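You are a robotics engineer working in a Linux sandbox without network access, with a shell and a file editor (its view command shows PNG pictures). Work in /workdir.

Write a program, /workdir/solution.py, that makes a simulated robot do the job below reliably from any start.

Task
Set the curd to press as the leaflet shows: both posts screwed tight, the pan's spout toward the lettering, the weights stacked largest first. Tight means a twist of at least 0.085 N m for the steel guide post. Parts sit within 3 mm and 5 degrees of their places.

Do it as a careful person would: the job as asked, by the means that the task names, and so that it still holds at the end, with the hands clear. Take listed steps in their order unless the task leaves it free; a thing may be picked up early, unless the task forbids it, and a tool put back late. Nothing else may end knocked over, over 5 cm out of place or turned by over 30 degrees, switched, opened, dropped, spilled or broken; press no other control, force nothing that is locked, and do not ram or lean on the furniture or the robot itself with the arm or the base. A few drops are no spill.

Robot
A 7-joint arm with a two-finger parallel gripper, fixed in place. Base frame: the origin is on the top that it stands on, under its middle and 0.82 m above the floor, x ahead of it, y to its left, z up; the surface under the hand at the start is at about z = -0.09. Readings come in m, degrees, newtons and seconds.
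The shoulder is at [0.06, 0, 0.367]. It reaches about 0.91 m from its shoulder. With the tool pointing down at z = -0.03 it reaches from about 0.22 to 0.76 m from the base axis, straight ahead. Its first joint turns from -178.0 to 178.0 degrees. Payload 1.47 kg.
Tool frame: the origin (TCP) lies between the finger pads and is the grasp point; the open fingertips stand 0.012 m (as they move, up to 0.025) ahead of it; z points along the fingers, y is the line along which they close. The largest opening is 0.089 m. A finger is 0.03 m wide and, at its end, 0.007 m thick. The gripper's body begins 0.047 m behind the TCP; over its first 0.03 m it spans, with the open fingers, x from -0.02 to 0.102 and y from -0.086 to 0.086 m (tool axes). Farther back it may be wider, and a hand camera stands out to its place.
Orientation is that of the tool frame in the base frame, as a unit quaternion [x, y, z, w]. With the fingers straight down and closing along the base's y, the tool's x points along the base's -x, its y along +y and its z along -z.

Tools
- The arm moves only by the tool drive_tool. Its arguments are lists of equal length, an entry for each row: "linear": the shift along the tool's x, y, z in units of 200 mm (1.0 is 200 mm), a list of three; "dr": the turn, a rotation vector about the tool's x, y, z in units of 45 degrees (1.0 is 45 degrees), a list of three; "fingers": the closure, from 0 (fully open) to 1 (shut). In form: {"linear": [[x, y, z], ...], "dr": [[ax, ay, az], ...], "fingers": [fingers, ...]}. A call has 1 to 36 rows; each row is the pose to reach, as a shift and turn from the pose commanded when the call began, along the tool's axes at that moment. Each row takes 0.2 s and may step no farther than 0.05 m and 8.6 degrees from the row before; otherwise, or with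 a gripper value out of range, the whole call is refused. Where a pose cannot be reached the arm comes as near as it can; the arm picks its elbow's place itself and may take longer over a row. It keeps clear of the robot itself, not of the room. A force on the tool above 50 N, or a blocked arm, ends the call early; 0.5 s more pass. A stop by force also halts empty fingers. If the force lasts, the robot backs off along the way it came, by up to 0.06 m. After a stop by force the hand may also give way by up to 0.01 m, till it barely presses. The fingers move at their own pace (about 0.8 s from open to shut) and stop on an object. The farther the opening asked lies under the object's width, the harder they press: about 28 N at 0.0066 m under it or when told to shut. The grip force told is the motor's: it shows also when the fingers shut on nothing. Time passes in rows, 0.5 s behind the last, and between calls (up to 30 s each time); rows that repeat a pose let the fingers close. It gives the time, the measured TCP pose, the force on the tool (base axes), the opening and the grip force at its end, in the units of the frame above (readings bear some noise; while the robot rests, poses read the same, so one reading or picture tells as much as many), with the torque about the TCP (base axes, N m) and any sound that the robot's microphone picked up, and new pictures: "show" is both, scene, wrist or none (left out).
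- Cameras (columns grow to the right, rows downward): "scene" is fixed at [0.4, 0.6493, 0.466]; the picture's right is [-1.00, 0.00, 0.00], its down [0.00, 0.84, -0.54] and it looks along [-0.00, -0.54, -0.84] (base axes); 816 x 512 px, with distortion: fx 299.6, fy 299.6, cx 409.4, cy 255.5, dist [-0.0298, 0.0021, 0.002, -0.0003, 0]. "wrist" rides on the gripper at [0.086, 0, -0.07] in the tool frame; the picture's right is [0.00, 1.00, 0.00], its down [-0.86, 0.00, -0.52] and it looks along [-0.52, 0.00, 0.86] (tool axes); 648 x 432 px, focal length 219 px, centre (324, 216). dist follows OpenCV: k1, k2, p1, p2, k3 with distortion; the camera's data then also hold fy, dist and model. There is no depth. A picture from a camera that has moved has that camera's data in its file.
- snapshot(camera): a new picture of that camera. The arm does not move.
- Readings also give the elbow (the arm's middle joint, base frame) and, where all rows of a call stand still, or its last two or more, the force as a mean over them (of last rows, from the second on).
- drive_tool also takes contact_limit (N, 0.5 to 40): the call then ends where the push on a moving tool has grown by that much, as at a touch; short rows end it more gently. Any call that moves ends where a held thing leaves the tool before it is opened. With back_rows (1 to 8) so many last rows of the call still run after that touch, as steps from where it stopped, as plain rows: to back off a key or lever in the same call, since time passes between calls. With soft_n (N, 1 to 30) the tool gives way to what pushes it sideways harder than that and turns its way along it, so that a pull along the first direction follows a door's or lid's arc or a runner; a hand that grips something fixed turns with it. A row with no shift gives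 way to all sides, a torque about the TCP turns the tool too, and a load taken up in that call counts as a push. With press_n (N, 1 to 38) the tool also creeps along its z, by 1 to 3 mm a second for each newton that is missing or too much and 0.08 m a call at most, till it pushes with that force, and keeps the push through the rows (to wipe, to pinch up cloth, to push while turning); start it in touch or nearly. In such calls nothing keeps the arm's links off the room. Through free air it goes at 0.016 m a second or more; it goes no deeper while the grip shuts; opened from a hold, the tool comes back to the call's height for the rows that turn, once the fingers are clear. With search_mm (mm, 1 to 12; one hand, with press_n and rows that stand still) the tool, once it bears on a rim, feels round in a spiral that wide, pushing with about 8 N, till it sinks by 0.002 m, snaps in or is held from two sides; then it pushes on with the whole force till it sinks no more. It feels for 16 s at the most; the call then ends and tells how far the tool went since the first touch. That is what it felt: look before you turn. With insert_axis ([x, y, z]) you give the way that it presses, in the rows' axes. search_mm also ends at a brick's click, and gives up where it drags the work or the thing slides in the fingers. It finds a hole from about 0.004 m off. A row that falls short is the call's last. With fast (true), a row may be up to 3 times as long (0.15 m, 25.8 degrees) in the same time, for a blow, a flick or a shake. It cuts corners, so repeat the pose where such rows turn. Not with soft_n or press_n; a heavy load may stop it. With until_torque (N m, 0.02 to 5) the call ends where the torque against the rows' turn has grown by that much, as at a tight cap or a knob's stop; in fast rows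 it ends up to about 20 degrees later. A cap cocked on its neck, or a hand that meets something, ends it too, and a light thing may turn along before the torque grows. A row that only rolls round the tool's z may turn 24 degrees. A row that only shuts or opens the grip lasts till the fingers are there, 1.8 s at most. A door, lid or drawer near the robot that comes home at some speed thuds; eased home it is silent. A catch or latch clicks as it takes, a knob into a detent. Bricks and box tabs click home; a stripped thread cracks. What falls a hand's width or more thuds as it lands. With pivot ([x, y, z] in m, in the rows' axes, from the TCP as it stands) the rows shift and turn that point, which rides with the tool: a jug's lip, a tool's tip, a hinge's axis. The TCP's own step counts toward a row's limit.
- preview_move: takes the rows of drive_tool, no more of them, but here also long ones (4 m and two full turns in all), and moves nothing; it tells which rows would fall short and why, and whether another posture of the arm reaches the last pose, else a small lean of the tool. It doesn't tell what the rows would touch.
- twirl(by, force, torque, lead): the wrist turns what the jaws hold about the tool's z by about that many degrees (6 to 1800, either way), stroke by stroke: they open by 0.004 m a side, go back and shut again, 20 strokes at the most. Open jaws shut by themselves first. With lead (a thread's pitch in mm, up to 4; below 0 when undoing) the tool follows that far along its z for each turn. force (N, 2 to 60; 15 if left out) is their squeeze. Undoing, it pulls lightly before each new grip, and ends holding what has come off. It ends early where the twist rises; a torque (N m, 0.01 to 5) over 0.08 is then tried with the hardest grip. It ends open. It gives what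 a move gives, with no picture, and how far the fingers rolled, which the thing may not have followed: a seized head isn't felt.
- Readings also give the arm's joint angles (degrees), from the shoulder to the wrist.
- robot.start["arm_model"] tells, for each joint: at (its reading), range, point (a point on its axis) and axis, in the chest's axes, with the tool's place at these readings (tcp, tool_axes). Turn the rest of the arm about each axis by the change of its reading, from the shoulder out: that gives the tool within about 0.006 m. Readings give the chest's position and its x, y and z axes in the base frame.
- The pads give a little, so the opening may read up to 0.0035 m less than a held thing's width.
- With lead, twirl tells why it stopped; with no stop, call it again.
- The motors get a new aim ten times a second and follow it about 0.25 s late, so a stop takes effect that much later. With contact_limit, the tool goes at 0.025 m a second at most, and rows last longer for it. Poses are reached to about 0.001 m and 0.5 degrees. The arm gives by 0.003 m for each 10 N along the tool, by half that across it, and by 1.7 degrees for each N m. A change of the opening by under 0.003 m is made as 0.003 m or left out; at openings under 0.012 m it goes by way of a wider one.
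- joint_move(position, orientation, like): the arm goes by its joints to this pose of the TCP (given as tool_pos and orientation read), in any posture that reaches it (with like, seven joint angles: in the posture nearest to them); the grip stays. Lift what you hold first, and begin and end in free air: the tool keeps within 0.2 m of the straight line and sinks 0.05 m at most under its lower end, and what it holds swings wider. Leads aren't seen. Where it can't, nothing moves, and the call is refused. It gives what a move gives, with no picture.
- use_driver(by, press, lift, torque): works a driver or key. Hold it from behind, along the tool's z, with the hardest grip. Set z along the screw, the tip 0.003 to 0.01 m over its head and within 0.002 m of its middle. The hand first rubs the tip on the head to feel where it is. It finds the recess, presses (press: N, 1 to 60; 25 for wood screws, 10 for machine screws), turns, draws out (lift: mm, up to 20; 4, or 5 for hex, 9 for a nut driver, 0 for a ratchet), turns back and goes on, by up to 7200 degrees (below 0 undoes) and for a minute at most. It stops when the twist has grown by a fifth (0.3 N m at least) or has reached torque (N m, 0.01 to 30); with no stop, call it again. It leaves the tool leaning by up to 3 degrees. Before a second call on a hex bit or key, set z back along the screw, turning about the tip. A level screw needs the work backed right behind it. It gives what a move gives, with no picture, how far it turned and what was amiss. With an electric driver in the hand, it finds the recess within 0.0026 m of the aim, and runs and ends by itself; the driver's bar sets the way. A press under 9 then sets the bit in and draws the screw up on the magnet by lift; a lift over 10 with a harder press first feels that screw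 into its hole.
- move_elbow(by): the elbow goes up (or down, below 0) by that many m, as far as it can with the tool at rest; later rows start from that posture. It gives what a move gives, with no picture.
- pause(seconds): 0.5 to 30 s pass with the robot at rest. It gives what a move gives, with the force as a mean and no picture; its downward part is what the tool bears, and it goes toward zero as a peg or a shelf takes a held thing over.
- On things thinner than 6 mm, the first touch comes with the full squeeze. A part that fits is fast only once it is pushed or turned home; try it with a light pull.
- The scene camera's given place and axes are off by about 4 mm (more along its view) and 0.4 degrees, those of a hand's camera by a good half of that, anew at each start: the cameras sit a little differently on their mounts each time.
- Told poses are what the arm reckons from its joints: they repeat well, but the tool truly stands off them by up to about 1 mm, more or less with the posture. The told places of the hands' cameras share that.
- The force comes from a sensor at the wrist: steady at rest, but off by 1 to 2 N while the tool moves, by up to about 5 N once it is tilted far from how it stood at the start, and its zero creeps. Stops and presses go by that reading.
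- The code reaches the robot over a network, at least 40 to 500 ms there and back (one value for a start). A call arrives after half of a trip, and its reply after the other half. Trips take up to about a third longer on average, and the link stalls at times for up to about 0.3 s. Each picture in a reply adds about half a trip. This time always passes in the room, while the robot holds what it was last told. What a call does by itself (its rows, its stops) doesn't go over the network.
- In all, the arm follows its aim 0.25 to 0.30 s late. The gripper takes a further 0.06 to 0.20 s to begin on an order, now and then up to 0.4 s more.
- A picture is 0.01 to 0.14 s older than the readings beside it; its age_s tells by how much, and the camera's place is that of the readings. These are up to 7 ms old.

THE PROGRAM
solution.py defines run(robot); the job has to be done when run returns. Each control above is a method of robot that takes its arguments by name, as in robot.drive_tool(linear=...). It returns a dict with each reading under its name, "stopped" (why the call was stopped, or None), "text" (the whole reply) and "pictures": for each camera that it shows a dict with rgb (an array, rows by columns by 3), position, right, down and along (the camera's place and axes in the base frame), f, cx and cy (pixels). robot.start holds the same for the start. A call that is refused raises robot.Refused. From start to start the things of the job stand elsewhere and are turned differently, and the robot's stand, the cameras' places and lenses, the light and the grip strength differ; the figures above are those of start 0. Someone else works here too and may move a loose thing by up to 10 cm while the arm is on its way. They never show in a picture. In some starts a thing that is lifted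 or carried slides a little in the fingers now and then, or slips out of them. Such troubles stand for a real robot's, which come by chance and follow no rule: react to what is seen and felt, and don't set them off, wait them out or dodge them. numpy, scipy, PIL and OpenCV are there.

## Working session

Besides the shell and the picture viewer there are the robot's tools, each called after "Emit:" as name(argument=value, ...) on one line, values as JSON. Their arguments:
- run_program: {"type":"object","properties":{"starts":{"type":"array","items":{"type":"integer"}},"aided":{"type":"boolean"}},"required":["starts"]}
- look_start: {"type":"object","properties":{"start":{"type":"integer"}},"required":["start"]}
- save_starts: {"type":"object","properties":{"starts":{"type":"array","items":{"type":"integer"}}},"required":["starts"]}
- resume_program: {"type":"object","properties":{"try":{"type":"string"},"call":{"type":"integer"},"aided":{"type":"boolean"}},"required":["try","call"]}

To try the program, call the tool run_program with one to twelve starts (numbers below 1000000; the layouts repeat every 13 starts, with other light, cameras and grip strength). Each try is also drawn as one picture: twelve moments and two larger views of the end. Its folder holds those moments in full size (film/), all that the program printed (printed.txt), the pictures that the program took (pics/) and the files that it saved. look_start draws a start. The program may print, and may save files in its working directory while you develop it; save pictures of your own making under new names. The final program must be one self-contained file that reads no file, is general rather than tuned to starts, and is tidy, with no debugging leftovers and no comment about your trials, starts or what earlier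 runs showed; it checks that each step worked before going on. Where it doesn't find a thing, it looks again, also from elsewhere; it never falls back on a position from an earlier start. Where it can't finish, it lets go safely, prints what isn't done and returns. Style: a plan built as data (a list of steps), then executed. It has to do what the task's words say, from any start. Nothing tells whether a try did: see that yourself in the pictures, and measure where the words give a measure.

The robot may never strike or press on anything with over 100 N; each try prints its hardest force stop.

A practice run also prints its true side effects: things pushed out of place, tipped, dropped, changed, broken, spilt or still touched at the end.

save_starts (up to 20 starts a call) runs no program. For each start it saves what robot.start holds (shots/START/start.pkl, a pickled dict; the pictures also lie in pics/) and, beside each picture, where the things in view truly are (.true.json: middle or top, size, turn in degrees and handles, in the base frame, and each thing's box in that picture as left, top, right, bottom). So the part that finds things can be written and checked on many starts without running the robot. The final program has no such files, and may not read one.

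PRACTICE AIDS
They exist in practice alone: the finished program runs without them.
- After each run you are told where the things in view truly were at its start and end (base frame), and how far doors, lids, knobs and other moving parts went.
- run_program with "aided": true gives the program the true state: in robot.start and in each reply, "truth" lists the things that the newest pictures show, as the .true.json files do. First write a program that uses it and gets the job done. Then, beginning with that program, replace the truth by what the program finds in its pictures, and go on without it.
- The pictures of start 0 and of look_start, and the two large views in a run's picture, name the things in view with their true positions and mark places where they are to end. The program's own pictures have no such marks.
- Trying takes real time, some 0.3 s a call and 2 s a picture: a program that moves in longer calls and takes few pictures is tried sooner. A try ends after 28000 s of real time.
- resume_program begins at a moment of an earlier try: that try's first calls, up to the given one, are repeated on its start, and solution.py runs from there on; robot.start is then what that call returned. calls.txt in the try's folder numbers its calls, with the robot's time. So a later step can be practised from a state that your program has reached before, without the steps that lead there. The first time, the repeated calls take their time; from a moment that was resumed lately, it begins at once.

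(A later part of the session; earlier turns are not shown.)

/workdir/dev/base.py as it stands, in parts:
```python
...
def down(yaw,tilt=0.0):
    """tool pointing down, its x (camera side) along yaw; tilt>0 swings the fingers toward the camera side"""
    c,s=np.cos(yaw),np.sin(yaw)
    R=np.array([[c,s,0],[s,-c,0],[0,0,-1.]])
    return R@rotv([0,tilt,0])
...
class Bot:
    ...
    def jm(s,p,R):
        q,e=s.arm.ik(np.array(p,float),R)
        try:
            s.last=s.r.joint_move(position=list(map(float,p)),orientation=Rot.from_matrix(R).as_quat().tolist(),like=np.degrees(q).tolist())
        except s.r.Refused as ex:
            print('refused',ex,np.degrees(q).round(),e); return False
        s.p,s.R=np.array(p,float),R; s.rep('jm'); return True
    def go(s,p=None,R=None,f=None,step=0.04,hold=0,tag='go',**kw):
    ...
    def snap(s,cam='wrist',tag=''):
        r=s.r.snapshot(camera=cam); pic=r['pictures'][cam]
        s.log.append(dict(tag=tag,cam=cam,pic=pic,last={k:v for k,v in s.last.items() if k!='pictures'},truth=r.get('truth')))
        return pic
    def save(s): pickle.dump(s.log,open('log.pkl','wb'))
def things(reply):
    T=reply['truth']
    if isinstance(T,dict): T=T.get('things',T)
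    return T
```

```bash
cd /workdir; ls runs/004_start9 runs/004_start9/pics | head -30; head -c 4500 runs/004_start9/printed.txt | cut -c1-260; cat > dev/mont.py <<'EOF'
import cv2,numpy as np
def mont(ims,cols,path,scale=1):
    h=max(i.shape[0] for i in ims); w=max(i.shape[1] for i in ims)
    ims=[cv2.copyMakeBorder(i,0,h-i.shape[0],0,w-i.shape[1],cv2.BORDER_CONSTANT) for i in ims]
    while len(ims)%cols: ims.append(np.zeros_like(ims[0]))
    m=np.vstack([np.hstack(ims[k:k+cols]) for k in range(0,len(ims),cols)])
    if scale!=1: m=cv2.resize(m,None,fx=scale,fy=scale,interpolation=cv2.INTER_CUBIC if scale>1 else cv2.INTER_AREA)
    cv2.imwrite(path,m[...,::-1])
EOF
python3 -c "
import sys; sys.path.insert(0,'dev')
from mont import *; import pickle,glob
L=pickle.load(open(glob.glob('runs/004_start9/**/log.pkl',recursive=True)[0],'rb'))
for i,l in enumerate(L): print(i,l['tag'],l['cam'],l['last']['width'])
mont([l['pic']['rgb'][0:360,250:700] for l in L[:5]],3,'pics/a.png')
mont([l['pic']['rgb'] for l in L[11:]],3,'pics/b.png')
"
```

```text
runs/004_start9:
calls.txt
film
film.png
log.pkl
pics
printed.txt
solution.py

runs/004_start9/pics:
000_scene.json
000_scene.png
000_wrist.json
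000_wrist.png
005_scene.json
005_scene.png
007_scene.json
007_scene.png
009_scene.json
009_scene.png
012_scene.json
012_scene.png
016_scene.json
016_scene.png
017_wrist.json
017_wrist.png
019_wrist.json
019_wrist.png
022_wrist.json
022_wrist.png
[{'name': 'cheese press base', 'centre': [0.487, 0.322, -0.07], 'size': [0.22, 0.13, 0.039], 'yaw': 148.0, 'tilt': 0, 'foot_top_z': [-0.09, -0.051]}, {'name': 'blue whey pan', 'centre': [0.658, 0.208, -0.079], 'size': [0.096, 0.122, 0.022], 'yaw': 142.0, 'tilt
go: t=1.1 p=[0.1781 0.3707 0.2623] dp=[-0.3 -0.9  0.1] dr=[ 0.11 -0.   -0.  ] F=[-0.1, -0.2, -0.3] T=[0.02, -0.03, 0.01] w=0.0888 g=0.2 q=[66.0, -10.6, 6.2, 139.6, 1.4, 51.0, -108.6] stop=None
jm: t=4.3 p=[0.3506 0.3995 0.2003] dp=[ 0.6 -0.5  0.3] dr=[-0.05  0.1  -0.13] F=[0.1, -0.1, -0.1] T=[0.01, 0.02, 0.0] w=0.0888 g=0.1 q=[55.4, 14.4, -1.5, 121.2, 0.6, 44.6, 2.1] stop=None
jm: t=6.4 p=[0.35   0.4001 0.16  ] dp=[0.  0.1 0. ] dr=[0.   0.23 0.  ] F=[0.1, 0.1, 0.0] T=[-0.02, 0.02, 0.01] w=0.0888 g=0.2 q=[53.9, 19.0, 0.1, 122.6, 0.1, 38.5, 53.9] stop=None
jm: t=9.6 p=[0.3502 0.3999 0.1599] dp=[ 0.2 -0.1 -0.1] dr=[-0.08 -0.08  0.16] F=[0.0, 0.0, 0.0] T=[0.01, 0.0, 0.0] w=0.0888 g=0.0 q=[52.4, 19.0, 1.6, 122.5, -1.0, 38.6, -35.4] stop=None
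jm: t=12.8 p=[0.3501 0.3999 0.1599] dp=[ 0.1 -0.1 -0.1] dr=[ 0.11 -0.11  0.23] F=[0.0, -0.1, 0.1] T=[0.01, -0.01, 0.0] w=0.0888 g=0.1 q=[50.5, 18.9, 3.6, 122.8, -2.0, 38.2, -124.8] stop=None
jm: t=19.6 p=[0.3499 0.3999 0.1602] dp=[-0.1 -0.1  0.2] dr=[0.08 0.08 0.16] F=[0.1, -0.1, -0.1] T=[0.02, 0.02, 0.0] w=0.0888 g=0.1 q=[55.6, 18.9, -1.6, 122.7, 1.0, 38.4, 143.2] stop=None
jm: t=24.6 p=[0.3501 0.3999 0.1598] dp=[ 0.1 -0.1 -0.2] dr=[-0.08 -0.08 -0.16] F=[0.2, 0.0, 0.0] T=[-0.01, 0.03, 0.0] w=0.0888 g=0.0 q=[51.5, 19.0, 2.6, 122.6, -1.6, 38.4, -34.7] stop=None
go: t=27.6 p=[0.3501 0.3999 0.1597] dp=[ 0.1 -0.1 -0.3] dr=[-0.08 -0.08 -0.16] F=[0.2, 0.1, 0.1] T=[-0.01, 0.03, 0.0] w=0.0 g=21.8 q=[51.5, 19.0, 2.6, 122.6, -1.6, 38.4, -34.6] stop=None
go: t=30.6 p=[0.3501 0.3999 0.1597] dp=[ 0.1 -0.1 -0.3] dr=[-0.08 -0.08 -0.16] F=[0.2, 0.1, 0.2] T=[-0.02, 0.02, 0.0] w=0.0179 g=0.0 q=[51.5, 19.0, 2.6, 122.6, -1.6, 38.4, -34.6] stop=None
go: t=33.0 p=[0.3501 0.3999 0.1597] dp=[ 0.1 -0.1 -0.3] dr=[-0.08 -0.08 -0.16] F=[0.3, 0.0, 0.0] T=[0.0, 0.04, 0.0] w=0.0361 g=0.1 q=[51.5, 19.0, 2.6, 122.6, -1.6, 38.4, -34.6] stop=None
go: t=35.5 p=[0.3501 0.3999 0.1597] dp=[ 0.1 -0.1 -0.3] dr=[-0.08 -0.08 -0.16] F=[0.2, 0.0, 0.2] T=[0.0, 0.02, 0.0] w=0.0529 g=0.0 q=[51.5, 19.0, 2.6, 122.6, -1.6, 38.4, -34.6] stop=None
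go: t=38.0 p=[0.3501 0.3999 0.1597] dp=[ 0.1 -0.1 -0.3] dr=[-0.08 -0.08 -0.16] F=[0.1, 0.0, 0.1] T=[0.0, 0.02, 0.0] w=0.0708 g=0.1 q=[51.5, 19.0, 2.6, 122.6, -1.6, 38.4, -34.6] stop=None
go: t=40.5 p=[0.3501 0.3999 0.1597] dp=[ 0.1 -0.1 -0.3] dr=[-0.08 -0.08 -0.16] F=[0.2, 0.0, 0.1] T=[0.0, 0.02, 0.0] w=0.0888 g=0.1 q=[51.5, 19.0, 2.6, 122.6, -1.6, 38.4, -34.6] stop=None
go: t=42.0 p=[0.3505 0.4001 0.1501] dp=[0.5 0.1 0.1] dr=[-0.08 -0.08 -0.16] F=[0.1, 0.1, 0.2] T=[-0.01, 0.02, 0.0] w=0.0888 g=0.1 q=[51.4, 20.3, 2.6, 122.7, -1.7, 37.1, -34.5] stop=None
go: t=44.2 p=[0.4475 0.2917 0.1501] dp=[ 0.4 -0.2  0.1] dr=[0.07 0.15 0.07] F=[0.0, 0.1, 0.0] T=[-0.02, 0.01, 0.01] w=0.0888 g=0.0 q=[45.7, 19.1, -8.8, 124.8, 5.1, 36.6, -3.8] stop=None
go: t=45.8 p=[0.4473 0.2924 0.0102] dp=[0.2 0.5 0.2] dr=[-0.07  0.22  0.18] F=[0.2, 0.0, -0.1] T=[-0.01, 0.02, 0.0] w=0.0888 g=0.0 q=[43.7, 40.2, -5.6, 121.5, 11.5, 18.9, -8.6] stop=None
go: t=47.9 p=[0.5268 0.3516 0.0098] dp=[-0.1 -0.5 -0.2] dr=[-0.07  0.22  0.18] F=[0.1, -0.1, 0.3] T=[0.01, 0.0, 0.0] w=0.0888 g=0.1 q=[42.8, 52.1, -6.3, 96.2, 9.5, 32.4, -6.3] stop=None
go: t=49.5 p=[ 0.5197  0.3465 -0.0393] dp=[0.8 0.4 0.7] dr=[0.07 0.15 0.18] F=[0.3, 0.2, 0.2] T=[-0.03, 0.04, 0.0] w=0.0888 g=0.0 q=[42.0, 58.1, -5.2, 95.1, 9.9, 27.3, -6.6] stop=None
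go: t=51.9 p=[0.5189 0.3458 0.1506] dp=[-0.  -0.3  0.6] dr=[0.07 0.15 0.18] F=[0.1, -0.1, 0.0] T=[0.02, 0.0, 0.01] w=0.0888 g=0.0 q=[45.5, 33.1, -9.7, 102.3, 7.5, 45.3, -5.1] stop=None
go: t=53.8 p=[0.6108 0.1922 0.1499] dp=[ 0.   0.6 -0.1] dr=[0.07 0.25 0.16] F=[0.2, 0.3, 0.1] T=[-0.03, 0.03, -0.01] w=0.0888 g=0.1 q=[31.7, 35.2, -14.4, 99.6, 11.5, 46.8, -7.5] stop=None
go: t=55.6 p=[ 0.6109  0.1909 -0.0099] dp=[ 0.1 -0.7  0.1] dr=[-0.04  0.23  0.16] F=[0.2, -0.1, -0.3] T=[0.02, 0.03, 0.0] w=0.0888 g=0.0 q=[28.8, 55.3, -10.3, 
0 g0 scene 0.0888
1 g90 scene 0.0888
2 g180 scene 0.0888
3 g-90 scene 0.0888
4 closed scene 0.0
5 closed wrist 0.0
6 f0.8 wrist 0.0179
7 f0.6 wrist 0.0361
8 f0.4 wrist 0.0529
9 f0.2 wrist 0.0708
10 f0.0 wrist 0.0888
11 cheese press base wrist 0.0888
12 cheese press base front wrist 0.0888
13 cheese press base front low wrist 0.0888
14 blue whey pan wrist 0.0888
15 perforated cheese hoop wrist 0.0888
16 wooden follower wrist 0.0888
17 pressing bar wrist 0.0888
18 large iron weight wrist 0.0888
19 wrapped curd wrist 0.0888
```

View /workdir/pics/a.png

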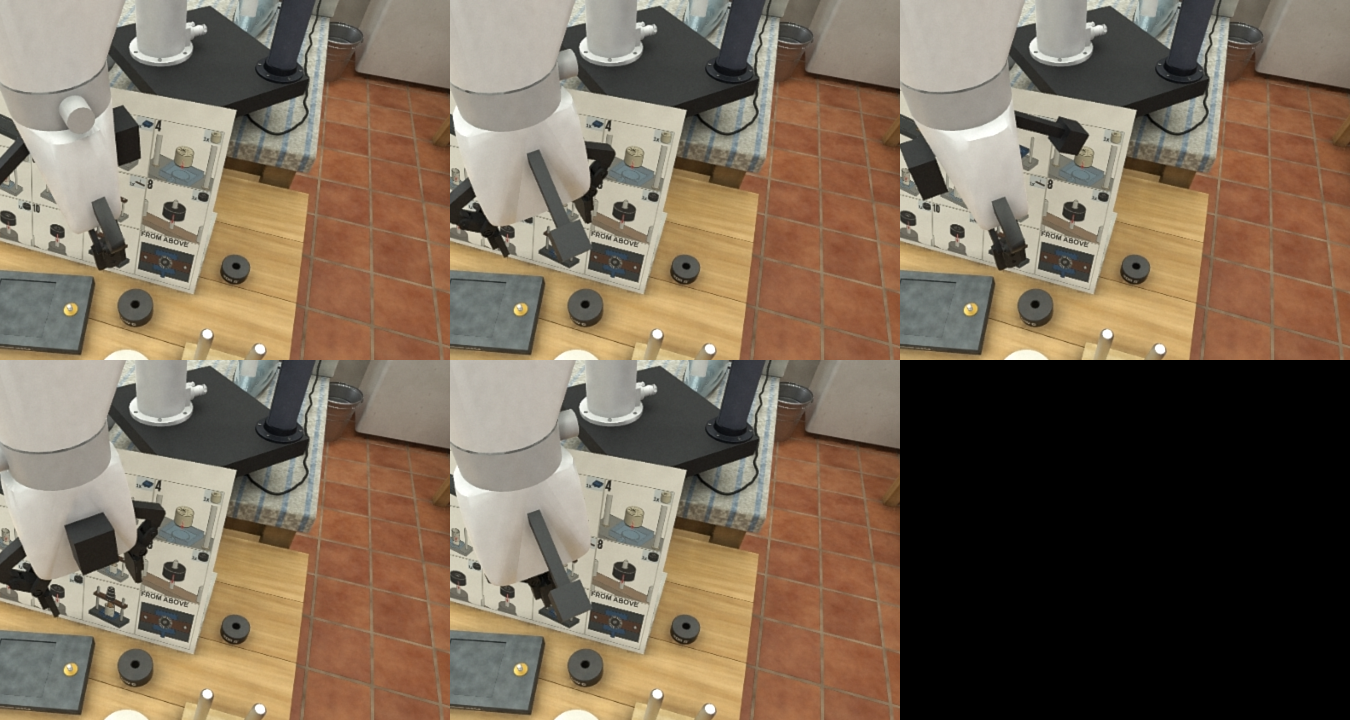

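View /workdir/pics/b.png

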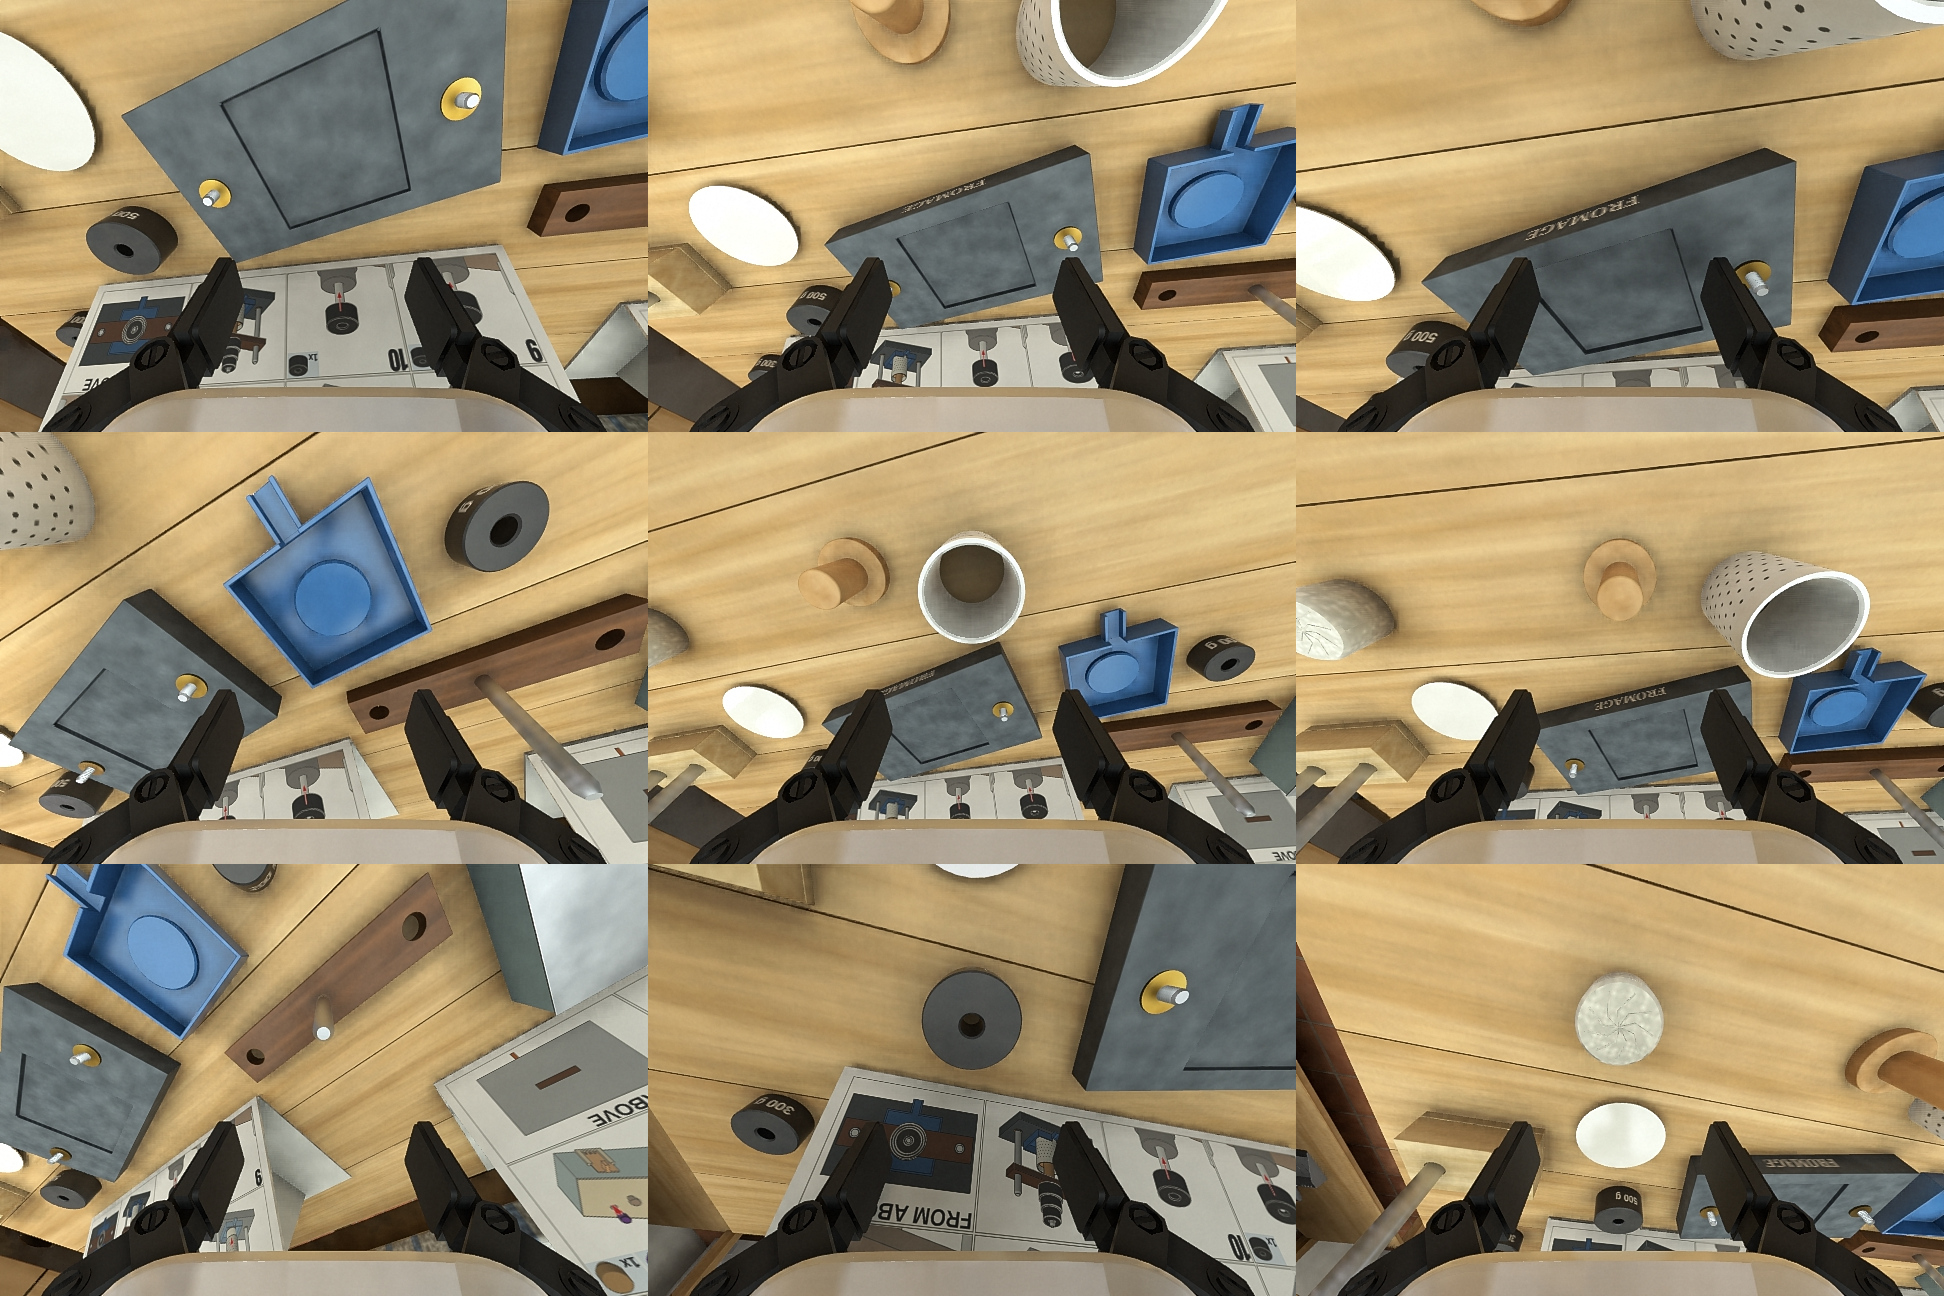

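```bash
cd /workdir; cat > dev/vis.py <<'EOF'
import numpy as np,cv2
def proj(pic,P):
    d=np.asarray(P,float)-pic['position']
    z=d@pic['along']; x=d@pic['right']/z; y=d@pic['down']/z
    if 'dist' in pic:
        k1,k2,p1,p2,k3=pic['dist']; r2=x*x+y*y; g=1+r2*(k1+r2*(k2+r2*k3))
        x,y=x*g+2*p1*x*y+p2*(r2+2*x*x), y*g+p1*(r2+2*y*y)+2*p2*x*y
    return np.stack([pic['f']*x+pic['cx'],pic.get('fy',pic['f'])*y+pic['cy']],-1)
def ortho(pic,c,U,V,hw,hh,res=0.00025,grid=0.01):
    a=np.arange(-hw,hw+res/2,res); b=np.arange(hh,-hh-res/2,-res)
    P=np.array(c)+a[None,:,None]*np.array(U)+b[:,None,None]*np.array(V)
    uv=proj(pic,P).astype(np.float32)
    im=cv2.remap(pic['rgb'],uv[...,0],uv[...,1],cv2.INTER_CUBIC)
    if grid:
        for x in np.arange(-int(hw/grid),int(hw/grid)+1):
            for y in np.arange(-int(hh/grid),int(hh/grid)+1):
                cv2.circle(im,(int(round((x*grid+hw)/res)),int(round((hh-y*grid)/res))),3 if x==y==0 else 1,(255,0,0) if (x%5==0 or y%5==0) else (0,255,0),-1)
    return im
def axes(yaw):
    y=np.radians(yaw); return [np.cos(y),np.sin(y),0],[-np.sin(y),np.cos(y),0]
EOF
python3 -c "
import sys; sys.path.insert(0,'dev')
from mont import *; from vis import *; import pickle,glob
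L=pickle.load(open('runs/004_start9/log.pkl','rb'))
ims=[ortho(L[11]['pic'],[0.487,0.322,-0.068],*axes(148),0.12,0.075,0.0003),
ortho(L[14]['pic'],[0.658,0.208,-0.068],*axes(142),0.12,0.075,0.0003),
ortho(L[17]['pic'],[0.631,0.065,-0.078],*axes(135),0.12,0.075,0.0003),
ortho(L[12]['pic'],[0.487,0.322,-0.068],*axes(148),0.12,0.075,0.0003)]
mont(ims,2,'pics/a.png')
"
```

```text
(no output)
```

View /workdir/pics/a.png

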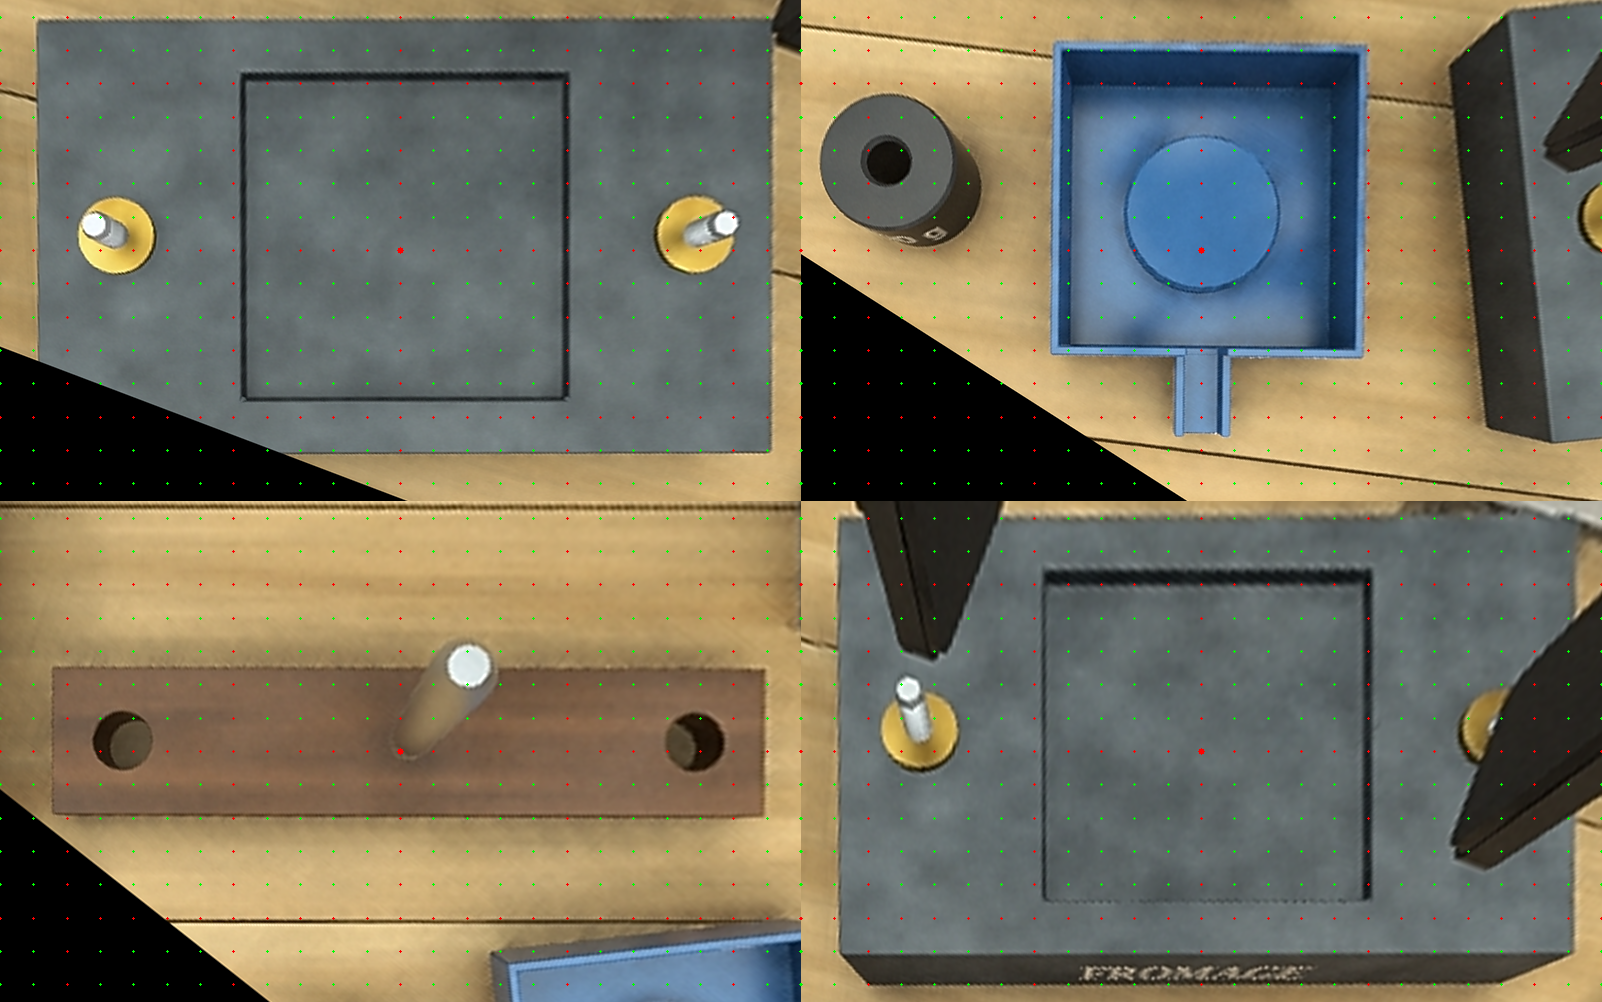

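```bash
cd /workdir
cat > dev/e2.py <<'EOF'
def run(robot):
    b=Bot(robot); b.rep=lambda t: None
    T={t['name']:t for t in things(robot.start) if 'size' in t}
    c=T['cheese press base']['centre']; az0=np.arctan2(c[1],c[0]-0.06)
    z=b.p[2]+0.10
    b.go([b.p[0],b.p[1],z])
    azs=np.arctan2(b.p[1],b.p[0]-0.06)
    def at(az,r,tilt,z): return [0.06+r*np.cos(az),r*np.sin(az),z],down(az,np.radians(tilt))
    b.jm(*at(azs,0.40,10,z)); b.snap('wrist','first0')
    b.go(*at(azs,0.52,25,z)); b.snap('wrist','first1')
    z=T['cheese press base']['foot_top_z'][0]+0.33
    sg=1 if azs>az0 else -1
    for da in (35,0,-35):
        b.go(*at(az0+sg*np.radians(da),0.58,28,z)); b.snap('wrist','far')
    for da in (-35,0,35):
        b.go(*at(az0+sg*np.radians(da),0.38,5,z)); b.snap('wrist','near')
    b.save()
EOF
cat dev/base.py dev/e2.py > solution.py
```

```text
(no output)
```

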